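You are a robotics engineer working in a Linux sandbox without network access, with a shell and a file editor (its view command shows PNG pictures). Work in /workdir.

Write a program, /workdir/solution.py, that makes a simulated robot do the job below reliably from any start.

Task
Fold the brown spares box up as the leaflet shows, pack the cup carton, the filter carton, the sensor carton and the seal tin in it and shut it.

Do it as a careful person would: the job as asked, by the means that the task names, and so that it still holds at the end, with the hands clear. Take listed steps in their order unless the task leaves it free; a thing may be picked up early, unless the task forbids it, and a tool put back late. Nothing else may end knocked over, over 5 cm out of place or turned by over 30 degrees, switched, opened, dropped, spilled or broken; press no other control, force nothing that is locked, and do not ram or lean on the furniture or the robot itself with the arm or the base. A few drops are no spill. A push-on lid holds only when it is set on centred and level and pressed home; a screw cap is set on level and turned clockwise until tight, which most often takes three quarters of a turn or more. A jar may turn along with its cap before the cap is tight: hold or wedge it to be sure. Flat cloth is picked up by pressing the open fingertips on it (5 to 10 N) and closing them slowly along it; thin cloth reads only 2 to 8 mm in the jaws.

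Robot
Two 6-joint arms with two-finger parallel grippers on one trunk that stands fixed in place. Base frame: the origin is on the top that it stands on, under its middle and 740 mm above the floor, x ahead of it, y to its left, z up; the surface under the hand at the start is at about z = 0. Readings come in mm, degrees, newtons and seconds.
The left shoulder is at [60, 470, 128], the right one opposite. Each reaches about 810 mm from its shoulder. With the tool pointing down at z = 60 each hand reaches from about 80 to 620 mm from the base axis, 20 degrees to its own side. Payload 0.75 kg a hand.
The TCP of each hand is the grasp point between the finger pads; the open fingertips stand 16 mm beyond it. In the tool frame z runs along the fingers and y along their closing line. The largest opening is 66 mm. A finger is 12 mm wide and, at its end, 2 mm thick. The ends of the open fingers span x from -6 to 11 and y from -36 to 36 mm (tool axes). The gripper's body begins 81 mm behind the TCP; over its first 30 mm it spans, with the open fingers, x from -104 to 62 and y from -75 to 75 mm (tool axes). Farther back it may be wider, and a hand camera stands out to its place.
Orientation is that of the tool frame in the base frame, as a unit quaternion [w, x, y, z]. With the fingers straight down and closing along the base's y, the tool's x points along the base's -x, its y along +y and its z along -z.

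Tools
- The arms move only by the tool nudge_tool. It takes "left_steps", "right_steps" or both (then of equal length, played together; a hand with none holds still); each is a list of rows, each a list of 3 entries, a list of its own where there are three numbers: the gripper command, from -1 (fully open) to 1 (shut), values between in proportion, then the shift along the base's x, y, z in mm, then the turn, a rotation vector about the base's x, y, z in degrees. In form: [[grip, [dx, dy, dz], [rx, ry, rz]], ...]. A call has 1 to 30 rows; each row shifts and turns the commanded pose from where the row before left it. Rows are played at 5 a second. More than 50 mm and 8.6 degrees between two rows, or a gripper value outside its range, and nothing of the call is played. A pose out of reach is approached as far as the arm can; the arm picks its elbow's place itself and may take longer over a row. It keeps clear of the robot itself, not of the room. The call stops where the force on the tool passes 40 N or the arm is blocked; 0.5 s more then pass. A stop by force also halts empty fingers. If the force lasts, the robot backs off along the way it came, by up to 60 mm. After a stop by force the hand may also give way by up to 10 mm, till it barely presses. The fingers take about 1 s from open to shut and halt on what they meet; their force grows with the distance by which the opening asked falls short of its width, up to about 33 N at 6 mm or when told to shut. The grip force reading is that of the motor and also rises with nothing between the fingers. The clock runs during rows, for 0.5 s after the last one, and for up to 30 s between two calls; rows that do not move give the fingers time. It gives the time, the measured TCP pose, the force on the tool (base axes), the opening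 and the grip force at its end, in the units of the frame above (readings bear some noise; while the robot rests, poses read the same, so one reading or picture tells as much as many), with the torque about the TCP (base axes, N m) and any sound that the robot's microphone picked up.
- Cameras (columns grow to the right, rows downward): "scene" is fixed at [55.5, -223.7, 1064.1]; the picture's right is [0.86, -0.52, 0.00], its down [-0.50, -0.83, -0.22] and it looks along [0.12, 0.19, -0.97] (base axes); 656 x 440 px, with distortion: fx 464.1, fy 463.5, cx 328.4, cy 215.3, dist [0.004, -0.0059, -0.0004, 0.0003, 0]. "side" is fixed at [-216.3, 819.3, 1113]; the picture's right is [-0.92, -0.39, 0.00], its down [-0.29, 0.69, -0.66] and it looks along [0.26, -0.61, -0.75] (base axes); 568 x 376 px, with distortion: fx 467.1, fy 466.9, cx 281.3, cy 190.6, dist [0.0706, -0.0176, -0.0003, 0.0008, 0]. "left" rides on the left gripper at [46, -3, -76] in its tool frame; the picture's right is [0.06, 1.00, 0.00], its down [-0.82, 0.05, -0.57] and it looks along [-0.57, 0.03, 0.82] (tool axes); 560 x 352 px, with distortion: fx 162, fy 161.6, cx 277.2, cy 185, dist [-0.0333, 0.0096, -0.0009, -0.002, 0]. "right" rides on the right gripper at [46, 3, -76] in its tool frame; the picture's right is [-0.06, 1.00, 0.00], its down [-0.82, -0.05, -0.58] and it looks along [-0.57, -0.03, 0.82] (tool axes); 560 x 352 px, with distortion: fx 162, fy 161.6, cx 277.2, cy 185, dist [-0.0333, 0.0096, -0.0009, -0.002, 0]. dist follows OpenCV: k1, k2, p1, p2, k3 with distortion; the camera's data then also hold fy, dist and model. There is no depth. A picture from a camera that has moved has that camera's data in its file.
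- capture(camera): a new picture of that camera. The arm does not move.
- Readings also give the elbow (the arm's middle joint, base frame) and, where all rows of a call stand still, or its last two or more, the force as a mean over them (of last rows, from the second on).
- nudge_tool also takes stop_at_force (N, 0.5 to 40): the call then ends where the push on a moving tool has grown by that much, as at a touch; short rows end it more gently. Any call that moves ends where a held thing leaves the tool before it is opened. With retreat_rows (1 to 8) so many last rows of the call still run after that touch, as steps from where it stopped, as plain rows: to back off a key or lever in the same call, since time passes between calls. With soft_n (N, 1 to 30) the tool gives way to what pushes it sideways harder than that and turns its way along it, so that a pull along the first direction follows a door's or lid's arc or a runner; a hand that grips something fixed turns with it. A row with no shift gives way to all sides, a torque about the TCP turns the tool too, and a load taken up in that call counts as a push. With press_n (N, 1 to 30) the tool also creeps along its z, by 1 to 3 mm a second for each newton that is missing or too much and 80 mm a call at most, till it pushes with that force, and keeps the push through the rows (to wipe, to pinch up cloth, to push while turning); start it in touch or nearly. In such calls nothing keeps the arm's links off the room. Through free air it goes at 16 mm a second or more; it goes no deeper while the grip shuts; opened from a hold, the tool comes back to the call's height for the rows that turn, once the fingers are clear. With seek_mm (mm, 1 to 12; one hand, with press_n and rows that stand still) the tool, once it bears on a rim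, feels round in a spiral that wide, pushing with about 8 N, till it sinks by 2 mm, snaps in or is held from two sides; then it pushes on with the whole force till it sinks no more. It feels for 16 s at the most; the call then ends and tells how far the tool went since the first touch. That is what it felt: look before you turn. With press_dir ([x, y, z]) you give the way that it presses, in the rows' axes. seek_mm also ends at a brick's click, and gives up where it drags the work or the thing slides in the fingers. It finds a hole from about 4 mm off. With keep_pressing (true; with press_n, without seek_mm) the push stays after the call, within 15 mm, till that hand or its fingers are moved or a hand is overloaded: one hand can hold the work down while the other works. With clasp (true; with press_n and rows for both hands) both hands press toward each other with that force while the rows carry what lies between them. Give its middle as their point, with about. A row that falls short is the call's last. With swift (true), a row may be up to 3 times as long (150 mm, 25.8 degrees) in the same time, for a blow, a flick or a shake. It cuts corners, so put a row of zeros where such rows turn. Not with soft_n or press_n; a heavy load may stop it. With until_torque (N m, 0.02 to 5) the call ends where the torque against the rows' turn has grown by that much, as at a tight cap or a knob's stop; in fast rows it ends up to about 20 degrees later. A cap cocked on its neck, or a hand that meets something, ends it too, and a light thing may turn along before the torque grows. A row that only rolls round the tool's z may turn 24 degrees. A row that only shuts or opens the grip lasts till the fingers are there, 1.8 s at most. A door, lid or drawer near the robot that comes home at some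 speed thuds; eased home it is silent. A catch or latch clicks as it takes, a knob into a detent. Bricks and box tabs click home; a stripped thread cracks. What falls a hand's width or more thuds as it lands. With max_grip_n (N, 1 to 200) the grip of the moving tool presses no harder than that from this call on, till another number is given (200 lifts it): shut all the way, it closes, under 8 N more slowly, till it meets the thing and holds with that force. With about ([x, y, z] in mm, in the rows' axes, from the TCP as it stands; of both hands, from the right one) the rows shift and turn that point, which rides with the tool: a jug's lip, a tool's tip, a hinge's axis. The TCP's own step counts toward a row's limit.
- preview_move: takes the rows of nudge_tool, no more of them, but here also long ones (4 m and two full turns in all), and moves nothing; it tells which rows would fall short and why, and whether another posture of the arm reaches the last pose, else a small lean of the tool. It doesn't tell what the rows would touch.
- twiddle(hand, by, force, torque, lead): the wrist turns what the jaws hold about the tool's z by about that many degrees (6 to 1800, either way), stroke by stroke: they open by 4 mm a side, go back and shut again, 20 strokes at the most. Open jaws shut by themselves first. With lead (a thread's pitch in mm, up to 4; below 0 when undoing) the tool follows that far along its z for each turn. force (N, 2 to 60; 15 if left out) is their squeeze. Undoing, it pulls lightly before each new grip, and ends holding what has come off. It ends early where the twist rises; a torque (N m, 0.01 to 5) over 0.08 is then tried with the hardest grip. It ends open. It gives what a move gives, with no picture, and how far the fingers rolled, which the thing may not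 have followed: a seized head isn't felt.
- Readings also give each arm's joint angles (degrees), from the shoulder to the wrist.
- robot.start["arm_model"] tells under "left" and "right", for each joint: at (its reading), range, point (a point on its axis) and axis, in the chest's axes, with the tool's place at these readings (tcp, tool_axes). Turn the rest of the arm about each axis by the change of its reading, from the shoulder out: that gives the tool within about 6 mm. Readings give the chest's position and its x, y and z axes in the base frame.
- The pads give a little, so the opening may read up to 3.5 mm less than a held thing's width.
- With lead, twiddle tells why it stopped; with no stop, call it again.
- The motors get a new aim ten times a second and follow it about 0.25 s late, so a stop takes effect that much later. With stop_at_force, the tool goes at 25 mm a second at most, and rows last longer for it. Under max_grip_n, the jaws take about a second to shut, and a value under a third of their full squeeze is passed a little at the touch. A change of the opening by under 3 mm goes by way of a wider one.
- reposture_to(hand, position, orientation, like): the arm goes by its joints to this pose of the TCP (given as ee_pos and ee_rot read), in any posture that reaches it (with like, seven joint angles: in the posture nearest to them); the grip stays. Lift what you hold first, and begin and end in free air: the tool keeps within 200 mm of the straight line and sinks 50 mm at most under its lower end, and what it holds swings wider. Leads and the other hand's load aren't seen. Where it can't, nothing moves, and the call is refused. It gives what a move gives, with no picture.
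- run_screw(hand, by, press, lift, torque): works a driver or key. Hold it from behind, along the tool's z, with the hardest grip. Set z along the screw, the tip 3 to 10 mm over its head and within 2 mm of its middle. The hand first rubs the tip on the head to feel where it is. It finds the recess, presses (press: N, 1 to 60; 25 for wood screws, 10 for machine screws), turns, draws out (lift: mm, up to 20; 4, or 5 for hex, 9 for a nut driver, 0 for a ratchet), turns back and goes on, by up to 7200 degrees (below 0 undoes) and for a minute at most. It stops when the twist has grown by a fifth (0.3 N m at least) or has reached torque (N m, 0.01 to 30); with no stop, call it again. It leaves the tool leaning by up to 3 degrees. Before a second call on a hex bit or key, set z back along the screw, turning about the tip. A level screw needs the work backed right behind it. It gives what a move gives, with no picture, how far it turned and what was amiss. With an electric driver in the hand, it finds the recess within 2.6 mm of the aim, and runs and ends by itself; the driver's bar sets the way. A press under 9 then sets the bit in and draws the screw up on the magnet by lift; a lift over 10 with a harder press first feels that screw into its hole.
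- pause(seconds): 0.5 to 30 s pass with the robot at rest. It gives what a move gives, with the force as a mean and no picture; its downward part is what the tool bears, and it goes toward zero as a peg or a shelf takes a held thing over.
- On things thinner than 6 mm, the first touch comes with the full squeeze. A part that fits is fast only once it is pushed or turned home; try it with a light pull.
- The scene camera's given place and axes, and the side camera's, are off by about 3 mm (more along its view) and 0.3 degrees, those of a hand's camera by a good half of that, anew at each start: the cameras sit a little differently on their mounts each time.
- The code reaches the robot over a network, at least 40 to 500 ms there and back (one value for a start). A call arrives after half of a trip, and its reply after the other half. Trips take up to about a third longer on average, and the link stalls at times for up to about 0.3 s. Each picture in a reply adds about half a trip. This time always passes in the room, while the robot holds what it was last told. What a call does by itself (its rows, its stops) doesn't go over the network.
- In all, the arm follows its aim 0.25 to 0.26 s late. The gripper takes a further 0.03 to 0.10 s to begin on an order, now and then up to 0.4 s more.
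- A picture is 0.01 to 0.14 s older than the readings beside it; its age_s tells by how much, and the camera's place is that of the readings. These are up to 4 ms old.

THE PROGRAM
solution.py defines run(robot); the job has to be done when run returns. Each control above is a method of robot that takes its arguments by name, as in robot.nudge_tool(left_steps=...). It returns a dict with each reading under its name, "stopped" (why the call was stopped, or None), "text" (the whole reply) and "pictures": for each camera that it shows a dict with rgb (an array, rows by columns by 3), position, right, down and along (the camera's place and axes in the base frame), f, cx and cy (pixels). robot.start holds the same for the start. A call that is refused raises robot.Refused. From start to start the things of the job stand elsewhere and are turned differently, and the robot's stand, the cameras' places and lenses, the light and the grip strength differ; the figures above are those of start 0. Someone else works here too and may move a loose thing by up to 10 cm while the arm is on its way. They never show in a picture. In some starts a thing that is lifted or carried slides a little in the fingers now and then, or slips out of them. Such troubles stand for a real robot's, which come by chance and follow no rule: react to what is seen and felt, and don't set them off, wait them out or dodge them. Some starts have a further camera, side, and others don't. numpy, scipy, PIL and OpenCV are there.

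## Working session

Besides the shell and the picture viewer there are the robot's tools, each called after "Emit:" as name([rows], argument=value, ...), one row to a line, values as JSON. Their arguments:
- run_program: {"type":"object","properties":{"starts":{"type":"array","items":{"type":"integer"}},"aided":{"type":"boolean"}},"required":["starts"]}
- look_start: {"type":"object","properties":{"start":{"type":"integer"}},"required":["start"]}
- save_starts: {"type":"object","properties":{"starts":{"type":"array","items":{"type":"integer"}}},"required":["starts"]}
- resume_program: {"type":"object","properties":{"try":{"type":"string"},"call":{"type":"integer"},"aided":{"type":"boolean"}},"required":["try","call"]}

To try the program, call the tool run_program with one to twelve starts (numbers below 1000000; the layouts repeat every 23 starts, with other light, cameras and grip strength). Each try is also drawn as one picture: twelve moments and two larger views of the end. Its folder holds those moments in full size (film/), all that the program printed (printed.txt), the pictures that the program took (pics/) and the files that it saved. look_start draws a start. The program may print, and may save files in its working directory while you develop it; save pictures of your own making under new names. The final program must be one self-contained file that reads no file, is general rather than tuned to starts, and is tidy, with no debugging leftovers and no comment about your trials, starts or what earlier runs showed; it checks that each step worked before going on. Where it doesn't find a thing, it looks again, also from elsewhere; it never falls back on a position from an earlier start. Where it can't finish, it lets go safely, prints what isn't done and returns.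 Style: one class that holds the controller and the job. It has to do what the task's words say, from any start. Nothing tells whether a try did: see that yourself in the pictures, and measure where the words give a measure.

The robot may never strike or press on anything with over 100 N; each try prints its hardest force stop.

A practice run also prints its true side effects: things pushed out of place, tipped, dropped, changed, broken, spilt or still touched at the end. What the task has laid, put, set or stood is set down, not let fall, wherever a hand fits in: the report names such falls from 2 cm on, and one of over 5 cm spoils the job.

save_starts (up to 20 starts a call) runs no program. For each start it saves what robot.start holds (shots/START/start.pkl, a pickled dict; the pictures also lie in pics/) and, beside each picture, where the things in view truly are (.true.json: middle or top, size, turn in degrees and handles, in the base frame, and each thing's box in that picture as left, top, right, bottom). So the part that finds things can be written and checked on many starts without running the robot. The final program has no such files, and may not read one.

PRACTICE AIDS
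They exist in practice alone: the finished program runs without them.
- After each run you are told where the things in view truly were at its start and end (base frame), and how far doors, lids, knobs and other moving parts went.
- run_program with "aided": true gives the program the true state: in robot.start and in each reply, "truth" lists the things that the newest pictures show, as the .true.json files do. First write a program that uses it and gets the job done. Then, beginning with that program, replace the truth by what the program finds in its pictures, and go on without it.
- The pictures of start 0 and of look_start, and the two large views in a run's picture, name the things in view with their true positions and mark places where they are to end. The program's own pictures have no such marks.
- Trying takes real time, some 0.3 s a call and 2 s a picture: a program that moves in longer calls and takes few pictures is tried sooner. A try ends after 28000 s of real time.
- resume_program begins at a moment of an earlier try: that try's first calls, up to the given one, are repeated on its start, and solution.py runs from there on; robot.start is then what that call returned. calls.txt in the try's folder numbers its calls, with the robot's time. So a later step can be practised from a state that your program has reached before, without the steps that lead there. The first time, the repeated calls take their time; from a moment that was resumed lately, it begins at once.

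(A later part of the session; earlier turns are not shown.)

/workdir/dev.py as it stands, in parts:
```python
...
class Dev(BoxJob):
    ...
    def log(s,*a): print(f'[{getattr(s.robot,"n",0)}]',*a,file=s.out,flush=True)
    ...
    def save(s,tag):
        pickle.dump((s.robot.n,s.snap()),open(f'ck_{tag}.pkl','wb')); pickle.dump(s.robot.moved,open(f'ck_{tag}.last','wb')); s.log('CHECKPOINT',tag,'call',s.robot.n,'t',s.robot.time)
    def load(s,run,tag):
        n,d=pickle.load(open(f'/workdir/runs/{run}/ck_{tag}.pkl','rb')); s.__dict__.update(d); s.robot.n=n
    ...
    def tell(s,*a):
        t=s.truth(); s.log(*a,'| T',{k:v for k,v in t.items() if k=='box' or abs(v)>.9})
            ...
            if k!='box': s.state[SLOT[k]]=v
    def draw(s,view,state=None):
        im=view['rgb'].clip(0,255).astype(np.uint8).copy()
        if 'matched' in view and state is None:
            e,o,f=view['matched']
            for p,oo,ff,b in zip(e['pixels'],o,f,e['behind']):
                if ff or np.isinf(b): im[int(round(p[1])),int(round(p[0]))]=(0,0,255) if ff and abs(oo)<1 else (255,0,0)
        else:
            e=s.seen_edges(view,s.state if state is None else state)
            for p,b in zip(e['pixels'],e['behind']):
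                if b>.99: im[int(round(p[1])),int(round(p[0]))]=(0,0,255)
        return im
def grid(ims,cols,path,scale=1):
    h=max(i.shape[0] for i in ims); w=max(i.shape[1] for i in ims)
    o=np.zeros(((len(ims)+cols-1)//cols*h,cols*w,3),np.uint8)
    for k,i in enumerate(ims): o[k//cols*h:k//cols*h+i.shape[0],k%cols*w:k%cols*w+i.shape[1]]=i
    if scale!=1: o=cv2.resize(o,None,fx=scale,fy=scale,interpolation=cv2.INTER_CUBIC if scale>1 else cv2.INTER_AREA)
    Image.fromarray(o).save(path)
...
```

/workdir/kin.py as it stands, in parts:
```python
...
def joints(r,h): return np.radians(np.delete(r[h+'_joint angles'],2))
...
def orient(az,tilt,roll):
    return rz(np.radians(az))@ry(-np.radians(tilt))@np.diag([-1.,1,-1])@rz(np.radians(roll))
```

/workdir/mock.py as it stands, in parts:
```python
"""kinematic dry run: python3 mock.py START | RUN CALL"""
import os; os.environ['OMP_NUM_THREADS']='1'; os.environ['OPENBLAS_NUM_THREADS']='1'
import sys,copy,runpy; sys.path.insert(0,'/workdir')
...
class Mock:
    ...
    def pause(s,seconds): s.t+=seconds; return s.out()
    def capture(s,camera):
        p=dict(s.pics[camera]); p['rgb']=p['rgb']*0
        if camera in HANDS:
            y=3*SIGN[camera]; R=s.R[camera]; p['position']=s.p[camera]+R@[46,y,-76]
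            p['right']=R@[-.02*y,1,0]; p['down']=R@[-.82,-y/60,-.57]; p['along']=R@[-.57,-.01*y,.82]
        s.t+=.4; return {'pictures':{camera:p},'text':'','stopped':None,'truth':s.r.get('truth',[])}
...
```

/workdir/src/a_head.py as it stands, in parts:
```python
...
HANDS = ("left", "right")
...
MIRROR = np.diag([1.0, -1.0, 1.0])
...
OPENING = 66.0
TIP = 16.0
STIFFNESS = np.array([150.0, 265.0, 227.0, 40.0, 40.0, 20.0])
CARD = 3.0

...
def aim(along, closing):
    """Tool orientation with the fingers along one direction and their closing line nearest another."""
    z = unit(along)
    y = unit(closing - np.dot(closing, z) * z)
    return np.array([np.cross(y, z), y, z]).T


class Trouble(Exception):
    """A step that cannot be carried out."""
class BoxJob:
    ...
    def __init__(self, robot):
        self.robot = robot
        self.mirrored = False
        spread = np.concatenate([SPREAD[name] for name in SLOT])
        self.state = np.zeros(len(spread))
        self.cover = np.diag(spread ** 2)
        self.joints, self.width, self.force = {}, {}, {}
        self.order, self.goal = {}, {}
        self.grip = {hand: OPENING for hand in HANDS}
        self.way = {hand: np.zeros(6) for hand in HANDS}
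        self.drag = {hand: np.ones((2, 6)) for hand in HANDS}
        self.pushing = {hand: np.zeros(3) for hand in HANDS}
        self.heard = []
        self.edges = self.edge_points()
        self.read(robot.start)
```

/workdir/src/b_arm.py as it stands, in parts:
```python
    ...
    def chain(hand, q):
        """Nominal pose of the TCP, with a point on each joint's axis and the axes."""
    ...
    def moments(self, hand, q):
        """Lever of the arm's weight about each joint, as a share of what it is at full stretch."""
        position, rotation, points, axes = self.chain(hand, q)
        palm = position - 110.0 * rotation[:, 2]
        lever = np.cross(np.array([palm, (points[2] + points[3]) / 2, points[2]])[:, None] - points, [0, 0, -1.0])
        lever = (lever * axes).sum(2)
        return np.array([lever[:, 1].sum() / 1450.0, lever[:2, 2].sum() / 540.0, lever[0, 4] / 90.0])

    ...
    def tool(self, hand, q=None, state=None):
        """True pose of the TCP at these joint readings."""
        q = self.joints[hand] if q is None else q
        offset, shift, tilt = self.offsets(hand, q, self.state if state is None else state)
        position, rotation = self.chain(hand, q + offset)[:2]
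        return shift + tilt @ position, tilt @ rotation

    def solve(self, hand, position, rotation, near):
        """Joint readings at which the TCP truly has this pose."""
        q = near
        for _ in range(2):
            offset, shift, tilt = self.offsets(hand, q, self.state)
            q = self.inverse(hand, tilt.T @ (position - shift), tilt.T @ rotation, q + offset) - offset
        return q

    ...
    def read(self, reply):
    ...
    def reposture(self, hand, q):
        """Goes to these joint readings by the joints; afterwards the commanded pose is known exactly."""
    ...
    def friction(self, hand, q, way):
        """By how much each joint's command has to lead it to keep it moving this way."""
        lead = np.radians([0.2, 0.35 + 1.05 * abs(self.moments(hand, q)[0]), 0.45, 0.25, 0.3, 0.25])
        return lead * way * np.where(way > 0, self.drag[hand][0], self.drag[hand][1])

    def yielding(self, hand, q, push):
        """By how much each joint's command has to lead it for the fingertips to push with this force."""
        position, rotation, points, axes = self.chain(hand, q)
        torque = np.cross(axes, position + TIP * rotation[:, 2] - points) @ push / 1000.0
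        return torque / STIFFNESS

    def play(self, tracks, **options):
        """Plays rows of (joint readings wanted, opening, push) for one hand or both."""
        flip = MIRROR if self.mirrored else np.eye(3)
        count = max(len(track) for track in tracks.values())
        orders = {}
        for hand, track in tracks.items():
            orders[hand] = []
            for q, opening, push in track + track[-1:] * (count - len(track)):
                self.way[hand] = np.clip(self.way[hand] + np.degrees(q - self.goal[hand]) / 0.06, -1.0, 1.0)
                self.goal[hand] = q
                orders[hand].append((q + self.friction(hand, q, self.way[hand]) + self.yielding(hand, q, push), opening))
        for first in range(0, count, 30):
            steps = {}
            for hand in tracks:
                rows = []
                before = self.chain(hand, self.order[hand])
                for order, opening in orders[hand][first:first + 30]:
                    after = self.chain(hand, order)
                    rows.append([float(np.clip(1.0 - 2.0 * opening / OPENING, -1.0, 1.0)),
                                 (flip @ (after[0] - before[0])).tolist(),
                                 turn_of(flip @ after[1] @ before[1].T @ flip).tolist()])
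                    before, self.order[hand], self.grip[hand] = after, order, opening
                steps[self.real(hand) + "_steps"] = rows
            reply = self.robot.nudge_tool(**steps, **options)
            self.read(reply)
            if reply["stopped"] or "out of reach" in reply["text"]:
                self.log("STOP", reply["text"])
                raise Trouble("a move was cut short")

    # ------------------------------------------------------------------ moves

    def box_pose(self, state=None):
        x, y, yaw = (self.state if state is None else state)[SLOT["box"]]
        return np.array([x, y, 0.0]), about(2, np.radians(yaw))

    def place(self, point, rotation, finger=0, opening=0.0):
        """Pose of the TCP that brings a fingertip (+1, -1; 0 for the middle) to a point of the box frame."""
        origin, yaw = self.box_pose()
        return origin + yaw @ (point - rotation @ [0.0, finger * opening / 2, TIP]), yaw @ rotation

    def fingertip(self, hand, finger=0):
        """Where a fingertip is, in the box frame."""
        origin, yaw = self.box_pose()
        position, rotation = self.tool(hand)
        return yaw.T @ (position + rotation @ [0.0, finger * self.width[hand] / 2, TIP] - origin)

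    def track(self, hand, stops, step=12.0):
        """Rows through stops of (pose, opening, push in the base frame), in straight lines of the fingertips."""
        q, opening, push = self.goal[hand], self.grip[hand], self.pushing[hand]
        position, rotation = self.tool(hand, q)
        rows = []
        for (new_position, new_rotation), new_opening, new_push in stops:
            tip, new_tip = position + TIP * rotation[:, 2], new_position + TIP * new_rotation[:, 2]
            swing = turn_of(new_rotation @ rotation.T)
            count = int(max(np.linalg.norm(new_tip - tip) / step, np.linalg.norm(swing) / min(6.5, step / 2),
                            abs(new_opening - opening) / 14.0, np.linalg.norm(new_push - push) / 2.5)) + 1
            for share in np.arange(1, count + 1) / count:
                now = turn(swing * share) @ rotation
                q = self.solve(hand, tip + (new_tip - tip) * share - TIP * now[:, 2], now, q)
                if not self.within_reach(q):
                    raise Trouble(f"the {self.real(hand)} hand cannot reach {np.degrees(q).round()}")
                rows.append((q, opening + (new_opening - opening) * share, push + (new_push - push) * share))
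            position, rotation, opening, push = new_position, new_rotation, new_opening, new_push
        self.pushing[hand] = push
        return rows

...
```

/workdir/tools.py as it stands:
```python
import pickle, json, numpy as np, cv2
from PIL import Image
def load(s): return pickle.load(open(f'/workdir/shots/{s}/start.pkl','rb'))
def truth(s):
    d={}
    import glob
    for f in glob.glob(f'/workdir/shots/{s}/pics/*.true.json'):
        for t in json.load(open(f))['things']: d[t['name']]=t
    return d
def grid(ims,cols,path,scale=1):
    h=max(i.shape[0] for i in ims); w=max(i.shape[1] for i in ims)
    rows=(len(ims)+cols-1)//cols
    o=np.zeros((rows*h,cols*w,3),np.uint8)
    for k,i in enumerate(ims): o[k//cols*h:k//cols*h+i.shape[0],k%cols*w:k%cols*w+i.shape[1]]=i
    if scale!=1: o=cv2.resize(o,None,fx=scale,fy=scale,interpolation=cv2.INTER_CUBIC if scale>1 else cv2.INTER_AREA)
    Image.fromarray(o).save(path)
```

View /workdir/start0/pics/000_scene.png

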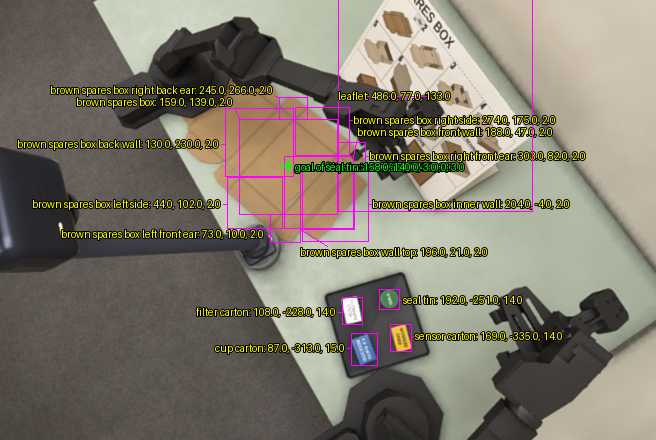

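View /workdir/start0/pics/000_side.png

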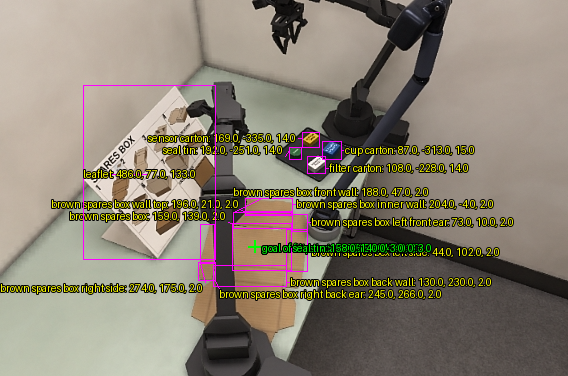

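```bash
cd /workdir; cat kin.py; cat tmp/starts.txt; python3 -c "
from tools import *
t=truth(10)
for k,v in t.items(): print(k,{a:b for a,b in v.items() if a not in ('name','box')})
" | cut -c1-330
```

```text
import numpy as np
from scipy.spatial.transform import Rotation as Rot
def q2R(q): return Rot.from_quat([q[1],q[2],q[3],q[0]]).as_matrix()
def rx(a): c,s=np.cos(a),np.sin(a); return np.array([[1,0,0],[0,c,-s],[0,s,c]])
def ry(a): c,s=np.cos(a),np.sin(a); return np.array([[c,0,s],[0,1,0],[-s,0,c]])
def rz(a): c,s=np.cos(a),np.sin(a); return np.array([[c,-s,0],[s,c,0],[0,0,1]])
SG={'left':-1,'right':1}
TOOL=np.array([[0,0,1.],[0,1,0],[-1,0,0]])
def fk(h,q,full=False,L=200.):
    s=SG[h]; o=np.array([60,-470.*s,128])
    R=rz(s*q[0]); ax=[np.array([0,0,s*1.]),R[:,1]]; pts=[o,o]
    R=R@ry(q[1]); e=o+R@np.array([60,0,300.]); ax.append(R[:,1]); pts.append(e)
    R=R@ry(q[2]-np.pi/2); w=e+R[:,0]*300; ax.append(s*R[:,0]); pts.append(w)
    R=R@rx(s*q[3]); ax.append(R[:,1]); pts.append(w)
    R=R@ry(q[4]); ax.append(s*R[:,0]); pts.append(w)
    R=R@rx(s*q[5]); p=w+R[:,0]*L
    R=R@TOOL
    if full:
        ax=np.array(ax); pts=np.array(pts)
        return p,R,np.vstack([np.cross(ax,p-pts).T,ax.T]),e,w
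    return p,R
def joints(r,h): return np.radians(np.delete(r[h+'_joint angles'],2))
LIM=np.radians([[-175,175],[-104,70],[2,178],[-175,175],[-105,126],[-175,175]])
def wrap(a): return (a+np.pi)%(2*np.pi)-np.pi
def ik(h,p,R,near=None):
    s=SG[h]; w=p-200*R[:,2]-np.array([60,-470.*s,128])
    a=np.arctan2(w[1],w[0]); r=np.hypot(w[0],w[1]); d=np.hypot(r,w[2]); l1=np.hypot(60,300); l2=300.; off=np.arctan2(60,300)
    c=(d*d-l1*l1-l2*l2)/(2*l1*l2)
    if abs(c)>1: return None
    b=np.arccos(c); q2=np.arctan2(r,w[2])-np.arctan2(l2*np.sin(b),l1+l2*np.cos(b))-off; q3=b+off
    M=(rz(a)@ry(q2+q3-np.pi/2)).T@R@TOOL.T
    out=[]
    for sg in (1,-1):
        q5=sg*np.arccos(np.clip(M[0,0],-1,1)); q4=np.arctan2(sg*M[1,0],-sg*M[2,0]); q6=np.arctan2(sg*M[0,1],sg*M[0,2])
        out.append(np.array([s*a,q2,q3,s*q4,q5,s*q6]))
    if near is None: near=np.array([0,0,0,0,1.,0])
    return min(out,key=lambda q:np.abs(wrap(q-near))[3:].sum())
def orient(az,tilt,roll):
    return rz(np.radians(az))@ry(-np.radians(tilt))@np.diag([-1.,1,-1])@rz(np.radians(roll))
0 ['scene', 'right', 'left', 'side'] [290.2, -4.4, 205.8] [283.1, -394.8, 322.2] [  55.5 -223.7 1064.1]
    brown spares box [159.0, 139.0, 2.0] [193.0, 143.0, 3.0] 18.0
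    leaflet [486.0, 77.0, 133.0] [420.0, 193.0, 265.0] -90.0
    cup carton [87.0, -313.0, 15.0] [56.0, 38.0, 22.0] 79.0
    filter carton [108.0, -228.0, 14.0] [54.0, 34.0, 20.0] 70.0
    sensor carton [169.0, -335.0, 14.0] [52.0, 32.0, 20.0] 72.0
    seal tin [192.0, -251.0, 14.0] [42.0, 42.0, 19.0] 75.0
   other []
1 ['scene', 'right', 'left', 'side'] [396.7, 469.2, 276.0] [329.7, -382.8, 281.2] [  63.3  -54.1 1146.3]
    brown spares box [163.0, 87.0, 2.0] [193.0, 143.0, 3.0] 0.0
    leaflet [471.0, 79.0, 133.0] [420.0, 193.0, 265.0] -73.0
    cup carton [127.0, -287.0, 15.0] [56.0, 38.0, 22.0] -174.0
    filter carton [40.0, -291.0, 14.0] [54.0, 34.0, 20.0] 177.0
    sensor carton [124.0, -202.0, 14.0] [52.0, 32.0, 20.0] 179.0
    seal tin [37.0, -204.0, 14.0] [42.0, 42.0, 19.0] -178.0
   other ['spares tray']
2 ['scene', 'right', 'left', 'side'] [331.4, 342.7, 310.1] [396.1, -470.0, 204.5] [ 529.4 -388.4 1357.7]
    brown spares box [179.0, -135.0, 2.0] [193.0, 143.0, 3.0] -145.0
    cup carton [260.0, 365.0, 15.0] [56.0, 38.0, 22.0] -74.0
    filter carton [280.0, 280.0, 14.0] [54.0, 34.0, 20.0] -83.0
    sensor carton [177.0, 347.0, 14.0] [52.0, 32.0, 20.0] -81.0
    seal tin [194.0, 261.0, 14.0] [42.0, 42.0, 19.0] -78.0
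   other ['spares tray']
3 ['scene', 'right', 'left', 'side'] [395.4, 471.0, 204.7] [372.7, -469.4, 299.4] [ -70.5   12.2 1160.2]
    brown spares box [184.0, 133.0, 2.0] [193.0, 143.0, 3.0] 27.0
    leaflet [486.0, 111.0, 133.0] [420.0, 193.0, 265.0] -78.0
    cup carton [120.0, -290.0, 15.0] [56.0, 38.0, 22.0] 148.0
    filter carton [49.0, -239.0, 14.0] [54.0, 34.0, 20.0] 139.0
    sensor carton [170.0, -221.0, 14.0] [52.0, 32.0, 20.0] 141.0
    seal tin [101.0, -169.0, 14.0] [42.0, 42.0, 19.0] 144.0
   other []
4 ['scene', 'right', 'left', 'side'] [290.1, -12.0, 204.9] [319.3, -357.6, 283.4] [-307.6  198.8 1352.5]
    brown spares box [179.0, 67.0, 2.0] [193.0, 143.0, 3.0] 37.0
    leaflet [468.0, 33.0, 133.0] [420.0, 193.0, 265.0] -91.0
    cup carton [271.0, -327.0, 15.0] [56.0, 38.0, 22.0] -83.0
    filter carton [277.0, -414.0, 14.0] [54.0, 34.0, 20.0] -92.0
    sensor carton [186.0, -332.0, 14.0] [52.0, 32.0, 20.0] -90.0
    seal tin [190.0, -419.0, 14.0] [42.0, 42.0, 19.0] -87.0
   other ['spares tray']
5 ['scene', 'right', 'left', 'side'] [374.1, 454.2, 273.5] [396.0, -470.6, 204.4] [ 436.1  -54.6 1097.6]
    brown spares box [174.0, -128.0, 2.0] [193.0, 143.0, 3.0] 160.0
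    cup carton [253.0, 334.0, 15.0] [56.0, 38.0, 22.0] -86.0
    filter carton [254.0, 247.0, 14.0] [54.0, 34.0, 20.0] -95.0
    sensor carton [168.0, 334.0, 14.0] [52.0, 32.0, 20.0] -93.0
    seal tin [167.0, 247.0, 14.0] [42.0, 42.0, 19.0] -90.0
   other ['spares tray']
6 ['scene', 'right', 'left', 'side'] [395.8, 469.7, 204.9] [273.1, -317.7, 326.7] [-100.5 -208.5 1077.3]
    brown spares box [151.0, 105.0, 2.0] [193.0, 143.0, 3.0] 0.0
    leaflet [473.0, 155.0, 133.0] [420.0, 193.0, 265.0] -84.0
    cup carton [161.0, -297.0, 15.0] [56.0, 38.0, 22.0] -155.0
    filter carton [80.0, -329.0, 14.0] [54.0, 34.0, 20.0] -164.0
    sensor carton [130.0, -218.0, 14.0] [52.0, 32.0, 20.0] -162.0
    seal tin [48.0, -248.0, 14.0] [42.0, 42.0, 19.0] -159.0
   other ['spares tray']
7 ['scene', 'right', 'left', 'side'] [312.8, 486.3, 260.9] [290.2, 0.3, 206.1] [ 405.3  276.7 1102.2]
    brown spares box [187.0, -119.0, 2.0] [193.0, 143.0, 3.0] -151.0
    cup carton [55.0, 317.0, 15.0] [56.0, 38.0, 22.0] -24.0
    filter carton [133.0, 277.0, 14.0] [54.0, 34.0, 20.0] -33.0
    sensor carton [15.0, 242.0, 14.0] [52.0, 32.0, 20.0] -31.0
    seal tin [91.0, 200.0, 14.0] [42.0, 42.0, 19.0] -28.0
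   other []
8 ['scene', 'right', 'left', 'side'] [396.8, 470.1, 290.4] [310.4, -280.6, 295.1] [-153.4   68.3 1043.9]
    brown spares box [224.0, 93.0, 2.0] [193.0, 143.0, 3.0] -9.0
    cup carton [165.0, -276.0, 15.0] [56.0, 38.0, 22.0] 93.0
    filter carton [165.0, -189.0, 14.0] [54.0, 34.0, 20.0] 84.0
    sensor carton [250.0, -276.0, 14.0] [52.0, 32.0, 20.0] 86.0
    seal tin [252.0, -189.0, 14.0] [42.0, 42.0, 19.0] 89.0
   other ['spares tray']
9 ['scene', 'right', 'left', 'side'] [395.6, 469.8, 204.1] [320.0, -366.9, 332.3] [-130.6  207.  1038.1]
    brown spares box [186.0, 85.0, 2.0] [193.0, 143.0, 3.0] 11.0
    leaflet [470.0, 126.0, 133.0] [420.0, 193.0, 265.0] -74.0
    cup carton [195.0, -299.0, 15.0] [56.0, 38.0, 22.0] 110.0
    filter carton [170.0, -216.0, 14.0] [54.0, 34.0, 20.0] 101.0
    sensor carton [276.0, -276.0, 14.0] [52.0, 32.0, 20.0] 103.0
    seal tin [253.0, -192.0, 14.0] [42.0, 42.0, 19.0] 106.0
   other ['spares tray']
10 ['scene', 'right', 'left', 'side'] [353.1, 32.6, 205.1] [397.6, -448.7, 276.4] [ -15.4 -311.4 1056.2]
    brown spares box [216.0, 93.0, 2.0] [193.0, 143.0, 3.0] 1.0
    leaflet [492.0, 107.0, 133.0] [420.0, 193.0, 265.0] -85.0
    cup carton [227.0, -287.0, 15.0] [56.0, 38.0, 22.0] 140.0
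    filter carton [164.0, -227.0, 14.0] [54.0, 34.0, 20.0] 131.0
    sensor carton [286.0, -226.0, 14.0] [52.0, 32.0, 20.0] 133.0
    seal tin [224.0, -164.0, 14.0] [42.0, 42.0, 19.0] 136.0
   other []
11 ['scene', 'right', 'left', 'side'] [396.5, 469.5, 256.6] [349.6, -386.8, 262.4] [-134.7 -171.5 1112.9]
    brown spares box [196.0, 145.0, 2.0] [193.0, 143.0, 3.0] -2.0
    leaflet [469.0, 114.0, 133.0] [420.0, 193.0, 265.0] -85.0
    cup carton [71.0, -310.0, 15.0] [56.0, 38.0, 22.0] 122.0
    filter carton [29.0, -234.0, 14.0] [54.0, 34.0, 20.0] 113.0
    sensor carton [146.0, -270.0, 14.0] [52.0, 32.0, 20.0] 115.0
    seal tin [106.0, -193.0, 14.0] [42.0, 42.0, 19.0] 118.0
   other ['spares tray']
12 ['scene', 'right', 'left', 'side'] [395.0, 469.6, 204.6] [311.5, -358.4, 335.5] [  13.1   53.6 1104. ]
    brown spares box [201.0, 98.0, 2.0] [193.0, 143.0, 3.0] -9.0
    leaflet [477.0, 147.0, 133.0] [420.0, 193.0, 265.0] -98.0
    cup carton [191.0, -346.0, 15.0] [56.0, 38.0, 22.0] 114.0
    filter carton [161.0, -265.0, 14.0] [54.0, 34.0, 20.0] 105.0
    sensor carton [271.0, -317.0, 14.0] [52.0, 32.0, 20.0] 107.0
    seal tin [242.0, -235.0, 14.0] [42.0, 42.0, 19.0] 110.0
   other ['spares tray']
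13 ['scene', 'right', 'left', 'side'] [395.5, 469.6, 204.9] [255.4, -392.5, 321.5] [ -34.3  235.9 1071.7]
    brown spares box [168.0, 62.0, 2.0] [193.0, 143.0, 3.0] 8.0
    leaflet [483.0, 123.0, 133.0] [420.0, 193.0, 265.0] -105.0
    cup carton [159.0, -270.0, 15.0] [56.0, 38.0, 22.0] 87.0
    filter carton [169.0, -183.0, 14.0] [54.0, 34.0, 20.0] 78.0
    sensor carton [244.0, -280.0, 14.0] [52.0, 32.0, 20.0] 80.0
    seal tin [255.0, -194.0, 14.0] [42.0, 42.0, 19.0] 83.0
   other ['spares tray']
14 ['scene', 'right', 'left', 'side'] [395.3, 471.0, 204.2] [295.7, -384.3, 336.2] [ -48.   -49.2 1105.3]
    brown spares box [185.0, 80.0, 2.0] [193.0, 143.0, 3.0] -10.0
    leaflet [491.0, 154.0, 133.0] [420.0, 193.0, 265.0] -75.0
    cup carton [184.0, -250.0, 15.0] [56.0, 38.0, 22.0] -166.0
    filter carton [98.0, -265.0, 14.0] [54.0, 34.0, 20.0] -175.0
    sensor carton [169.0, -166.0, 14.0] [52.0, 32.0, 20.0] -173.0
    seal tin [83.0, -180.0, 14.0] [42.0, 42.0, 19.0] -170.0
   other ['spares tray']
15 ['scene', 'right', 'left', 'side'] [268.9, 231.4, 320.8] [353.3, -23.4, 204.8] [-13.7 234.  983. ]
    brown spares box [172.0, -143.0, 2.0] [193.0, 143.0, 3.0] 146.0
    cup carton [268.0, 191.0, 15.0] [56.0, 38.0, 22.0] -168.0
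    filter carton [182.0, 178.0, 14.0] [54.0, 34.0, 20.0] -177.0
    sensor carton [256.0, 275.0, 14.0] [52.0, 32.0, 20.0] -175.0
    seal tin [170.0, 264.0, 14.0] [42.0, 42.0, 19.0] -172.0
   other ['spares tray']
16 ['scene', 'right', 'left', 'side'] [396.1, 470.0, 204.1] [312.2, -395.8, 320.3] [-104.7 -155.4 1048.6]
    brown spares box [210.0, 67.0, 2.0] [193.0, 143.0, 3.0] 4.0
    leaflet [492.0, 79.0, 133.0] [420.0, 193.0, 265.0] -90.0
    cup carton [157.0, -241.0, 15.0] [56.0, 38.0, 22.0] 29.0
    filter carton [235.0, -203.0, 14.0] [54.0, 34.0, 20.0] 20.0
    sensor carton [193.0, -318.0, 14.0] [52.0, 32.0, 20.0] 22.0
    seal tin [272.0, -282.0, 14.0] [42.0, 42.0, 19.0] 25.0
   other ['spares tray']
17 ['scene', 'right', 'left', 'side'] [395.3, 469.5, 204.4] [257.0, -360.8, 322.1] [-214.9 -250.7 1359.1]
    brown spares box [198.0, 61.0, 2.0] [193.0, 143.0, 3.0] -3.0
    leaflet [464.0, 181.0, 133.0] [420.0, 193.0, 265.0] -82.0
    cup carton [175.0, -285.0, 15.0] [56.0, 38.0, 22.0] 80.0
    filter carton [196.0, -201.0, 14.0] [54.0, 34.0, 20.0] 71.0
    sensor carton [258.0, -306.0, 14.0] [52.0, 32.0, 20.0] 73.0
    seal tin [280.0, -222.0, 14.0] [42.0, 42.0, 19.0] 76.0
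   other ['spares tray']
18 ['scene', 'right', 'left', 'side'] [289.7, 5.5, 204.9] [341.1, -351.7, 309.6] [  92.5 -189.4 1043.5]
    brown spares box [179.0, 113.0, 2.0] [193.0, 143.0, 3.0] 17.0
    leaflet [476.0, 113.0, 133.0] [420.0, 193.0, 265.0] -99.0
    cup carton [258.0, -282.0, 15.0] [56.0, 38.0, 22.0] -168.0
    filter carton [171.0, -294.0, 14.0] [54.0, 34.0, 20.0] -177.0
    sensor carton [246.0, -197.0, 14.0] [52.0, 32.0, 20.0] -175.0
    seal tin [160.0, -208.0, 14.0] [42.0, 42.0, 19.0] -172.0
   other []
19 ['scene', 'right', 'left', 'side'] [374.3, 411.7, 238.5] [395.7, -470.8, 204.2] [ 404.6  -44.7 1089.3]
    brown spares box [146.0, -144.0, 2.0] [193.0, 143.0, 3.0] -165.0
    cup carton [134.0, 312.0, 15.0] [56.0, 38.0, 22.0] -42.0
    filter carton [195.0, 250.0, 14.0] [54.0, 34.0, 20.0] -51.0
    sensor carton [72.0, 254.0, 14.0] [52.0, 32.0, 20.0] -49.0
    seal tin [132.0, 190.0, 14.0] [42.0, 42.0, 19.0] -46.0
   other ['spares tray']
20 ['scene', 'right', 'left', 'side'] [289.8, -14.1, 204.6] [402.7, -387.8, 232.8] [  71.5  229.8 1091. ]
    brown spares box [135.0, 146.0, 2.0] [193.0, 143.0, 3.0] -3.0
    leaflet [494.0, 149.0, 133.0] [420.0, 193.0, 265.0] -99.0
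    cup carton [259.0, -284.0, 15.0] [56.0, 38.0, 22.0] -176.0
    filter carton [172.0, -286.0, 14.0] [54.0, 34.0, 20.0] 175.0
    sensor carton [258.0, -199.0, 14.0] [52.0, 32.0, 20.0] 177.0
    seal tin [171.0, -199.0, 14.0] [42.0, 42.0, 19.0] -180.0
   other ['spares tray']
21 ['scene', 'right', 'left', 'side'] [396.8, 469.7, 263.5] [347.2, -348.2, 268.6] [ -12.1  -41.2 1081.5]
    brown spares box [205.0, 77.0, 2.0] [193.0, 143.0, 3.0] -1.0
    leaflet [488.0, 150.0, 133.0] [420.0, 193.0, 265.0] -77.0
    cup carton [273.0, -243.0, 15.0] [56.0, 38.0, 22.0] -143.0
    filter carton [200.0, -291.0, 14.0] [54.0, 34.0, 20.0] -152.0
    sensor carton [227.0, -172.0, 14.0] [52.0, 32.0, 20.0] -150.0
    seal tin [153.0, -218.0, 14.0] [42.0, 42.0, 19.0] -147.0
   other ['spares tray']
22 ['scene', 'right', 'left', 'side'] [289.9, -3.3, 205.3] [286.4, -305.3, 301.0] [ 111.9   14.2 1023.6]
    brown spares box [174.0, 99.0, 2.0] [193.0, 143.0, 3.0] -21.0
    leaflet [490.0, 124.0, 133.0] [420.0, 193.0, 265.0] -85.0
    cup carton [139.0, -197.0, 15.0] [56.0, 38.0, 22.0] 27.0
    filter carton [219.0, -163.0, 14.0] [54.0, 34.0, 20.0] 18.0
    sensor carton [171.0, -276.0, 14.0] [52.0, 32.0, 20.0] 20.0
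    seal tin [252.0, -243.0, 14.0] [42.0, 42.0, 19.0] 23.0
   other ['spares tray']
brown spares box {'centre': [216.0, 93.0, 2.0], 'size': [193.0, 143.0, 3.0], 'yaw': 1.0, 'tilt': 0, 'foot_top_z': [0.0, 3.0]}
cup carton {'centre': [227.0, -287.0, 15.0], 'size': [56.0, 38.0, 22.0], 'yaw': 140.0, 'tilt': 0, 'foot_top_z': [4.0, 26.0]}
brown spares box inside {'top': [215.0, 95.0, 3.0], 'size': [166.0, 106.0], 'yaw': 1.0}
filter carton {'centre': [164.0, -227.0, 14.0], 'size': [54.0, 34.0, 20.0], 'yaw': 131.0, 'tilt': 0, 'foot_top_z': [4.0, 24.0]}
sensor carton {'centre': [286.0, -226.0, 14.0], 'size': [52.0, 32.0, 20.0], 'yaw': 133.0, 'tilt': 0, 'foot_top_z': [4.0, 24.0]}
seal tin {'centre': [224.0, -164.0, 14.0], 'size': [42.0, 42.0, 19.0], 'yaw': 136.0, 'tilt': 0, 'foot_top_z': [4.0, 23.0]}
leaflet {'centre': [492.0, 107.0, 133.0], 'size': [420.0, 193.0, 265.0], 'yaw': -85.0, 'tilt': 0, 'foot_top_z': [0.0, 265.0]}
brown spares box right front ear {'centre': [338.0, -2.0, 2.0], 'handles': [[334.0, -24.0, 2.0]], 'moves': 'turns', 'axis': [-1.0, -0.02, 0.0], 'pivot': [338.0, 28.0, 2.0], 'now': -0.0, 'shut_open': [90.0, 0.0]}
brown spares box right side {'centre': [336.0, 96.0, 2.0], 'moves': 'turns', 'axis': [0.02, -1.0, 0.0], 'pivot': [312.0, 95.0, 2.0], 'now': 0.0, 'shut_open': [90.0, 0.0]}
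brown spares box front wall {'centre': [218.0, -3.0, 2.0], 'moves': 'turns', 'axis': [-1.0, -0.02, 0.0], 'pivot': [217.0, 22.0, 2.0], 'now': -0.0, 'shut_open': [90.0, 0.0]}
brown spares box wall top {'centre': [218.0, -30.0, 2.0], 'moves': 'turns', 'axis': [-1.0, -0.02, 0.0], 'pivot': [218.0, -26.0, 2.0], 'now': -0.0, 'shut_open': [90.0, 0.0]}
brown spares box inner wall {'centre': [219.0, -57.0, 2.0], 'handles': [[219.0, -72.0, 2.0]], 'moves': 'turns', 'axis': [-1.0, -0.02, 0.0], 'pivot': [218.0, -33.0, 2.0], 'now': 0.0, 'shut_open': [90.0, 0.0]}
brown spares box right back ear {'centre': [334.0, 191.0, 2.0], 'handles': [[329.0, 211.0, 2.0]], 'moves': 'turns', 'axis': [1.0, 0.02, 0.0], 'pivot': [335.0, 164.0, 2.0], 'now': 0.0, 'shut_open': [90.0, 0.0]}
brown spares box back wall {'centre': [213.0, 189.0, 2.0], 'moves': 'turns', 'axis': [1.0, 0.02, 0.0], 'pivot': [214.0, 165.0, 2.0], 'now': -0.0, 'shut_open': [90.0, 0.0]}
brown spares box left front ear {'centre': [97.0, -7.0, 2.0], 'handles': [[107.0, -29.0, 2.0]], 'moves': 'turns', 'axis': [-1.0, -0.02, 0.0], 'pivot': [96.0, 22.0, 2.0], 'now': -0.0, 'shut_open': [90.0, 0.0]}
brown spares box right lid wing {'centre': [322.0, 285.0, 2.0], 'handles': [[335.0, 296.0, 2.0]], 'moves': 'turns', 'axis': [0.02, -1.0, 0.0], 'pivot': [303.0, 282.0, 2.0], 'now': 0.0, 'shut_open': [90.0, 0.0]}
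```

```bash
cd /workdir; python3 - <<'E'
import re
p='src/a_head.py'; s=open(p).read()
s=s.replace('''TIP = 16.0
STIFFNESS = np.array([150.0, 265.0, 227.0, 40.0, 40.0, 20.0])
''','''TIP = np.array([3.4, 0.0, 16.0])
STIFFNESS = np.array([115.0, 360.0, 290.0, 60.0, 140.0, 30.0])
LAG = np.array([[0.2, -0.05, 0.2, 0.2, 0.2, 0.25], [-0.2, -0.75, -0.95, -0.2, -0.4, -0.1]])

# Balls (x, y, z, radius) in the tool frame that enclose a finger, from its inner face, and the rest of the hand.
FINGER = np.array([[3, 2, 11, 5], [2, 4, 0, 9], [0, 9, -20, 14], [0, 15, -42, 21], [0, 16, -64, 23]], float)
PALM = np.array([[x, y, -92, 22] for x in (-22, 17) for y in (-57, -20, 20, 57)]
                + [[50, 0, -84, 16], [-60, 0, -118, 30], [-95, 0, -124, 32]]
                + [[0, 0, z, 40] for z in (-130, -165, -200)], float)
''')
s=s.replace('''        self.drag = {hand: np.ones((2, 6)) for hand in HANDS}
''','''        self.lag = {hand: LAG.copy() for hand in HANDS}
''')
open(p,'w').write(s)
p='src/b_arm.py'; s=open(p).read()
s=s.replace('''        lead = np.radians([0.2, 0.35 + 1.05 * abs(self.moments(hand, q)[0]), 0.45, 0.25, 0.3, 0.25])
        return lead * way * np.where(way > 0, self.drag[hand][0], self.drag[hand][1])
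''','''        lag = self.lag[hand].copy()
        lag[:, 1] -= np.array([0.3, 2.45]) * self.moments(hand, q)[0]
        return np.radians(lag[0] * (1 + way) / 2 + lag[1] * (1 - way) / 2)
''')
s=s.replace("position + TIP * rotation[:, 2] - points","position + rotation @ TIP - points")
s=s.replace('''    def play(self, tracks, **options):
        """Plays rows of (joint readings wanted, opening, push) for one hand or both."""
        flip = MIRROR if self.mirrored else np.eye(3)
''','''    def play(self, tracks, free=False, **options):
        """Plays rows of (joint readings wanted, opening, push); moves through free air teach the joints' friction."""
        flip = MIRROR if self.mirrored else np.eye(3)
        before_all = dict(self.joints)
''')
s=s.replace('''                raise Trouble("a move was cut short")
''','''                raise Trouble("a move was cut short")
        for hand in tracks if free else ():
            short = np.degrees(self.goal[hand] - self.joints[hand])
            moved = np.degrees(np.abs(self.joints[hand] - before_all[hand])) > 0.1
            for row, way in enumerate((1, -1)):
                self.lag[hand][row] += 0.6 * np.clip(short, -0.6, 0.6) * (self.way[hand] == way) * (moved | (short * way > 0))
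''')
s=s.replace("(point - rotation @ [0.0, finger * opening / 2, TIP])","(point - rotation @ (TIP + [0.0, finger * opening / 2, 0.0]))")
s=s.replace("rotation @ [0.0, finger * self.width[hand] / 2, TIP] - origin","rotation @ (TIP + [0.0, finger * self.width[hand] / 2, 0.0]) - origin")
s=s.replace("position + TIP * rotation[:, 2], new_position + TIP * new_rotation[:, 2]","position + rotation @ TIP, new_position + new_rotation @ TIP")
s=s.replace("share - TIP * now[:, 2], now, q)","share - now @ TIP, now, q)")
s+='''
    def settle(self, hand, tolerance=0.7, tries=3):
        """Corrects what friction has left of the last move through free air."""
        wanted = self.goal[hand]
        for _ in range(tries):
            (position, rotation), (aim_position, aim_rotation) = self.tool(hand), self.tool(hand, wanted)
            if np.linalg.norm(position + rotation @ TIP - aim_position - aim_rotation @ TIP) < tolerance:
                break
            self.goal[hand] = self.joints[hand]
            self.play({hand: [(wanted, self.grip[hand], np.zeros(3))]}, free=True)

    # ------------------------------------------------------------------ room to move

    def balls(self, hand, q, opening):
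        """Middles and radii of balls that enclose a hand and its arm."""
        position, rotation = self.tool(hand, q)
        shoulder, elbow, wrist = self.chain(hand, q)[2][1:4]
        fingers = [(FINGER + [0, opening / 2, 0, 0]) * [1, side, 1, 1] for side in (1, -1)]
        own = np.vstack(fingers + [PALM])
        links = np.vstack([np.linspace(wrist, elbow, 7)[1:], np.linspace(elbow, shoulder, 6)[1:-1]])
        return np.vstack([position + own[:, :3] @ rotation.T, links]), np.concatenate([own[:, 3], np.full(len(links), 36.0)])

    def between_arms(self, left, right):
        """Least distance between the arms, each given as (joint readings, opening)."""
        (a, ra), (b, rb) = self.balls("left", *left), self.balls("right", *right)
        return (np.linalg.norm(a[:, None] - b, axis=2) - ra[:, None] - rb).min()
'''
open(p,'w').write(s)
p='dev.py'; s=open(p).read()
s=s.replace('''    def draw(s,view''','''    def play(s,tracks,**k):
        n=max(len(t) for t in tracks.values()); worst=1e9
        for i in range(n):
            c=[(tracks[h][min(i,len(tracks[h])-1)][:2] if h in tracks else (s.goal.get(h,s.joints[h]),s.grip[h])) for h in HANDS]
            worst=min(worst,s.between_arms(*c))
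        if worst<8: s.log('CLOSE arms',round(worst))
        return super().play(tracks,**k)
    def draw(s,view''')
open(p,'w').write(s)
E
cat > solution.py <<'E'
import os; os.environ['OMP_NUM_THREADS']='1'; os.environ['OPENBLAS_NUM_THREADS']='1'
import sys; sys.path.insert(0,'/workdir')
from dev import *
from kin import orient
Z=np.zeros(3); A=np.array
def lean(u,v,closing): return aim(A([-np.tan(np.radians(u)),-np.tan(np.radians(v)),-1]),A(closing,float))
def run(robot):
    j=Dev(robot); j.state,j.cover=pickle.load(open('/workdir/tmp/cal10.pkl','rb'))
    n0=np.array([0,0,1,0,1,0.])
    j.reposture('left',j.solve('left',np.array([250,300,200.]),orient(-45,0,0),n0))
    j.reposture('right',j.solve('right',np.array([250,-250,200.]),orient(45,20,0),n0))
    Y=j.box_pose()[1]
    def go(h,stops,step=12,free=False,**k):
        j.play({h:j.track(h,[(j.place(A(p,float),R,f,o),o,Y@A(push,float)) for p,R,f,o,push in stops],step)},free=free,**k)
    def st(h,f=0,tag=''):
        j.tell(tag,h,'tip',j.fingertip(h,f),'F',j.force[h],'w',j.width[h])
    RR=lean(-15,-38,[-1,0,0]); RL=lean(8,12,[1,0,0])
    for p in ([0,-100,120],[40,-60,60],[0,-30,90],[45,-45,30],[45,-45,10]):
        go('right',[(p,RR,0,0,Z)],25,True); st('right',0,str(p))
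    j.settle('right'); st('right',0,'settled')
    go('right',[([45,-45,3],RR,0,0,Z)],3); st('right')
    go('right',[([45,-45,3],RR,0,0,[0,0,-10])],3); st('right')
    for p in ([120,120,120],[130,60,60],[100,80,90],[150,30,30],[150,30,8]):
        go('left',[(p,RL,1,66,Z)],25,True); st('left',1,str(p))
    j.settle('left'); st('left',1,'settled')
    j.capture('scene'); j.capture('left'); j.capture('right')
    j.save('a')
    go('left',[([150,30,0],RL,1,66,Z)],3); st('left',1)
    go('left',[([150,30,0],RL,1,66,[0,0,-2])],3); st('left',1)
    go('left',[([144.7,30,0],RL,1,66,[0,0,-1])],2); st('left',1)
    go('left',[([144.7,30,0],RL,1,66,[-4,0,0])],2); st('left',1); j.capture('left')
    for th in (3,6,10,15,20,30,40,50,60,75,90,105,115):
        t=np.radians(th); e=A([96.5+48.2*np.cos(t)+1.5*np.sin(t),30,1.5+48.2*np.sin(t)-1.5*np.cos(t)-min(th/8,8)])
        go('left',[(e,RL,1,66,-4*max(0,1-th/70)*A([np.cos(t),0,np.sin(t)]))],4); st('left',1,f'th{th}')
        if th in (10,30,60,115): j.capture('left'); j.capture('right')
    go('left',[([130,30,70],RL,1,66,Z)],6); st('left',1,'off')
    j.robot.pause(seconds=2); j.tell('2s'); j.capture('right')
    j.robot.pause(seconds=5); j.tell('7s')
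E
python3 mock.py 10; grep CLOSE tmp/mock/out.txt
```

```text
mock ok, calls 34 time 59
[39] CLOSE arms 1
[40] CLOSE arms -7
[43] CLOSE arms -2
```

```bash
cd /workdir; sed -i 's/\[45,-45,/[25,-52,/g; s/lean(-15,-38/lean(-15,-42/' solution.py; python3 mock.py 10; grep CLOSE tmp/mock/out.txt
```

```text
mock ok, calls 34 time 59
```

Emit:
run_program(starts=[10], aided=true)

```text
start 10: the program ran to its end; ended at 67 s after 53 calls; force stops 0; side effects: sb box is still touched; picture: runs/011_start10/film.png
truly, at the start (base frame, mm): brown spares box middle [216.0, 93.0, 2.0], turned 1.0 degrees; cup carton middle [227.0, -287.0, 15.0], turned 140.0 degrees; brown spares box inside top [215.0, 95.0, 3.0], turned 1.0 degrees; filter carton middle [164.0, -227.0, 14.0], turned 131.0 degrees; sensor carton middle [286.0, -226.0, 14.0], turned 133.0 degrees; seal tin middle [224.0, -164.0, 14.0], turned 136.0 degrees; leaflet middle [492.0, 107.0, 133.0], turned -85.0 degrees; brown spares box right front ear middle [338.0, -2.0, 2.0], turned to -0.0 degrees (shut 90.0, open 0.0); brown spares box right side middle [336.0, 96.0, 2.0], turned to 0.0 degrees (shut 90.0, open 0.0); brown spares box front wall middle [218.0, -3.0, 2.0], turned to -0.0 degrees (shut 90.0, open 0.0); brown spares box wall top middle [218.0, -30.0, 2.0], turned to -0.0 degrees (shut 90.0, open 0.0); brown spares box inner wall middle [219.0, -57.0, 2.0], turned to 0.0 degrees (shut 90.0, open 0.0); brown spares box right back ear middle [334.0, 191.0, 2.0], turned to 0.0 degrees (shut 90.0, open 0.0); brown spares box back wall middle [213.0, 189.0, 2.0], turned to -0.0 degrees (shut 90.0, open 0.0); brown spares box left front ear middle [97.0, -7.0, 2.0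], turned to -0.0 degrees (shut 90.0, open 0.0); brown spares box right lid wing middle [322.0, 285.0, 2.0], turned to 0.0 degrees (shut 90.0, open 0.0)
truly, at the end (base frame, mm): brown spares box middle [215.0, 93.0, 2.0], turned 1.0 degrees; cup carton middle [227.0, -287.0, 15.0], turned 140.0 degrees; brown spares box inside top [215.0, 94.0, 3.0], turned 1.0 degrees; filter carton middle [164.0, -227.0, 14.0], turned 131.0 degrees; sensor carton middle [286.0, -226.0, 14.0], turned 133.0 degrees; seal tin middle [224.0, -164.0, 14.0], turned 136.0 degrees; brown spares box front wall middle [217.0, -3.0, 2.0], turned to 0.0 degrees (shut 90.0, open 0.0); brown spares box wall top middle [218.0, -31.0, 2.0], turned to -0.0 degrees (shut 90.0, open 0.0); brown spares box inner wall middle [218.0, -57.0, 2.0], turned to -0.0 degrees (shut 90.0, open 0.0); brown spares box right side middle [336.0, 95.0, 2.0], turned to 0.0 degrees (shut 90.0, open 0.0); brown spares box right front ear middle [338.0, -2.0, 2.0], turned to 0.0 degrees (shut 90.0, open 0.0); brown spares box right back ear middle [333.0, 191.0, 2.0], turned to 0.0 degrees (shut 90.0, open 0.0); brown spares box left front ear middle [97.0, -8.0, 2.0], turned to 0.0 degrees (shut 90.0, open 0.0); brown spares box back wall middle [213.0, 188.0, 2.0], turned to 0.0 degrees (shut 90.0, open 0.0); brown spares box left side middle [94.0, 90.0, 2.0], turned to 0.0 degrees (shut 90.0, open 0.0); leaflet middle [492.0, 107.0, 133.0], turned -85.0 degrees
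truly, parts that move: brown spares box right front ear turns from 90 (shut) to 0 (open) degrees: -0 at the start, -0 to -0 on the way, 0 at the end; brown spares box right side turns from 90 (shut) to 0 (open) degrees: 0 at the start, 0 to 0 on the way, 0 at the end; brown spares box front wall turns from 90 (shut) to 0 (open) degrees: -0 at the start, -0 to -0 on the way, 0 at the end; brown spares box wall top turns from 90 (shut) to 0 (open) degrees: -0 at the start, -0 to -0 on the way, -0 at the end; brown spares box inner wall turns from 90 (shut) to 0 (open) degrees: 0 at the start, 0 to 0 on the way, -0 at the end; brown spares box right back ear turns from 90 (shut) to 0 (open) degrees: 0 at the start, 0 to 0 on the way, 0 at the end; brown spares box back wall turns from 90 (shut) to 0 (open) degrees: -0 at the start, -0 to -0 on the way, 0 at the end; brown spares box left front ear turns from 90 (shut) to 0 (open) degrees: -0 at the start, -0 to -0 on the way, 0 at the end
```

```bash
cd /workdir; cut -c1-200 runs/011_start10/out.txt; ls runs/011_start10/pics
```

```text
[3] [0, -100, 120] right tip [  -0.4 -100.7  121.7] F [ -2.8 -10.3   0.7] w 0.0 | T {'box': [216.0, 93.0, 1.0, 0, 2.0]}
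[4] [40, -60, 60] right tip [ 39.2 -59.2  61.3] F [ -5.6 -10.8   2.8] w 0.0 | T {'box': [216.0, 93.0, 1.0, 0, 2.0]}
[5] [0, -30, 90] right tip [  1.2 -30.5  87.7] F [-0.2 -1.4 -9.5] w 0.0 | T {'box': [216.0, 93.0, 1.0, 0, 2.0]}
[6] [25, -52, 30] right tip [ 27.9 -50.9  27.8] F [0.9 2.5 4.2] w 0.0 | T {'box': [216.0, 93.0, 1.0, 0, 2.0]}
[7] [25, -52, 10] right tip [ 28.4 -53.2  10.3] F [2.5 2.  3.5] w 0.0 | T {'box': [216.0, 93.0, 1.0, 0, 2.0]}
[10] settled right tip [ 25.2 -51.7  10. ] F [ 5.7 12.7 -6.6] w 0.0 | T {'box': [215.0, 93.0, 1.0, 0, 2.0]}
[11]  right tip [ 24.8 -51.    7.5] F [ 1.5 -0.6  5.6] w 0.0 | T {'box': [215.0, 94.0, 1.0, 0, 2.0]}
[12]  right tip [ 24.9 -51.1   7.2] F [5.9 2.9 9.2] w 0.0 | T {'box': [215.0, 94.0, 1.0, 0, 2.0]}
[13] [120, 120, 120] left tip [120.3 119.2 121.9] F [-9.   5.7 -2.4] w 66.0 | T {'box': [215.0, 94.0, 1.0, 0, 2.0]}
[14] [130, 60, 60] left tip [130.2  58.8  59.1] F [-8.5  9.3  0.1] w 66.0 | T {'box': [215.0, 94.0, 1.0, 0, 2.0]}
[15] [100, 80, 90] left tip [101.3  81.2  87.6] F [ 9.6 -8.7 -0.3] w 66.0 | T {'box': [215.0, 94.0, 1.0, 0, 2.0]}
[16] [150, 30, 30] left tip [149.2  29.8  30.4] F [-9.6  8.2  0.9] w 66.0 | T {'box': [215.0, 93.0, 1.0, 0, 2.0]}
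[17] [150, 30, 8] left tip [150.8  29.    7.5] F [ 2.9 -3.1  6. ] w 66.0 | T {'box': [215.0, 93.0, 1.0, 0, 2.0]}
[20] settled left tip [150.3  29.3  10. ] F [-9.5  8.9 -0.5] w 66.0 | T {'box': [215.0, 93.0, 1.0, 0, 2.0]}
[23] CHECKPOINT a call 23 t 29.5
[24]  left tip [149.8  30.4   1.1] F [ 4.1 -1.1  8.4] w 65.9 | T {'box': [215.0, 93.0, 1.0, 0, 2.0]}
[25]  left tip [149.9  30.3   1. ] F [ 5.1 -2.6 13.6] w 65.2 | T {'box': [215.0, 93.0, 1.0, 0, 2.0]}
[26]  left tip [146.   31.    0.9] F [13.3 -7.7 -1.1] w 66.2 | T {'box': [215.0, 93.0, 1.0, 0, 2.0]}
[27]  left tip [144.1  30.    0.9] F [14.8 -7.2 -2.8] w 66.2 | T {'box': [215.0, 93.0, 1.0, 0, 2.0]}
[29] th3 left tip [143.6  29.8   2.6] F [ 3.3  2.9 -7.6] w 66.2 | T {'box': [215.0, 93.0, 1.0, 0, 2.0]}
[30] th6 left tip [139.7  28.4   4.1] F [ 1.   0.3 -6.2] w 66.2 | T {'box': [215.0, 93.0, 1.0, 0, 2.0]}
[31] th10 left tip [138.3  28.2   5.3] F [-1.   1.4 -7.3] w 66.2 | T {'box': [215.0, 93.0, 1.0, 0, 2.0]}
[34] th15 left tip [138.   27.9   8.6] F [-1.   0.4 -7.4] w 66.2 | T {'box': [215.0, 93.0, 1.0, 0, 2.0]}
[35] th20 left tip [137.3  28.2  11.7] F [-1.3  1.5 -8.2] w 66.2 | T {'box': [215.0, 93.0, 1.0, 0, 2.0]}
[36] th30 left tip [135.1  29.8  18.8] F [10.8 -9.3 -3.7] w 66.2 | T {'box': [215.0, 93.0, 1.0, 0, 2.0]}
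[39] th40 left tip [131.  30.  25.] F [ 10.  -10.2  -4.3] w 66.2 | T {'box': [215.0, 93.0, 1.0, 0, 2.0]}
[40] th50 left tip [127.1  29.5  29.7] F [ 9.7 -9.9 -4.1] w 66.2 | T {'box': [215.0, 93.0, 1.0, 0, 2.0]}
[41] th60 left tip [121.1  29.6  34.1] F [10.2 -8.8 -3.1] w 66.2 | T {'box': [215.0, 93.0, 1.0, 0, 2.0]}
[44] th75 left tip [110.4  29.3  38.7] F [10.7 -9.6 -1.4] w 66.2 | T {'box': [215.0, 93.0, 1.0, 0, 2.0]}
[45] th90 left tip [97.4 30.6 41.3] F [ 10.4 -10.7  -1.8] w 66.2 | T {'box': [215.0, 93.0, 1.0, 0, 2.0]}
[46] th105 left tip [85.2 30.1 40.1] F [ 9.4 -9.4 -1.4] w 66.2 | T {'box': [215.0, 93.0, 1.0, 0, 2.0]}
[47] th115 left tip [77.8 30.9 37.8] F [  9.9 -10.4  -1.7] w 66.2 | T {'box': [215.0, 93.0, 1.0, 0, 2.0]}
[50] off left tip [130.   31.8  70.7] F [-11.6   8.6  -1.2] w 66.2 | T {'box': [215.0, 93.0, 1.0, 0, 2.0]}
[51] 2s | T {'box': [215.0, 93.0, 1.0, 0, 2.0]}
[53] 7s | T {'box': [215.0, 93.0, 1.0, 0, 2.0]}
000_left.json
000_left.png
000_right.json
000_right.png
000_scene.json
000_scene.png
000_side.json
000_side.png
026_scene.json
026_scene.png
027_left.json
027_left.png
028_right.json
028_right.png
034_left.json
034_left.png
038_left.json
038_left.png
039_right.json
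039_right.png
044_left.json
044_left.png
045_right.json
045_right.png
050_left.json
050_left.png
051_right.json
051_right.png
057_left.json
057_left.png
058_right.json
058_right.png
062_right.json
062_right.png
```

```bash
cd /workdir; python3 - <<'E'
from dev import *
d='runs/011_start10/pics/'
ims=[np.array(Image.open(d+n+'.png').convert('RGB')) for n in ('027_left','034_left','028_right','039_right')]
grid(ims,2,'tmp/a.png',1.5)
E
```

```text
(no output)
```

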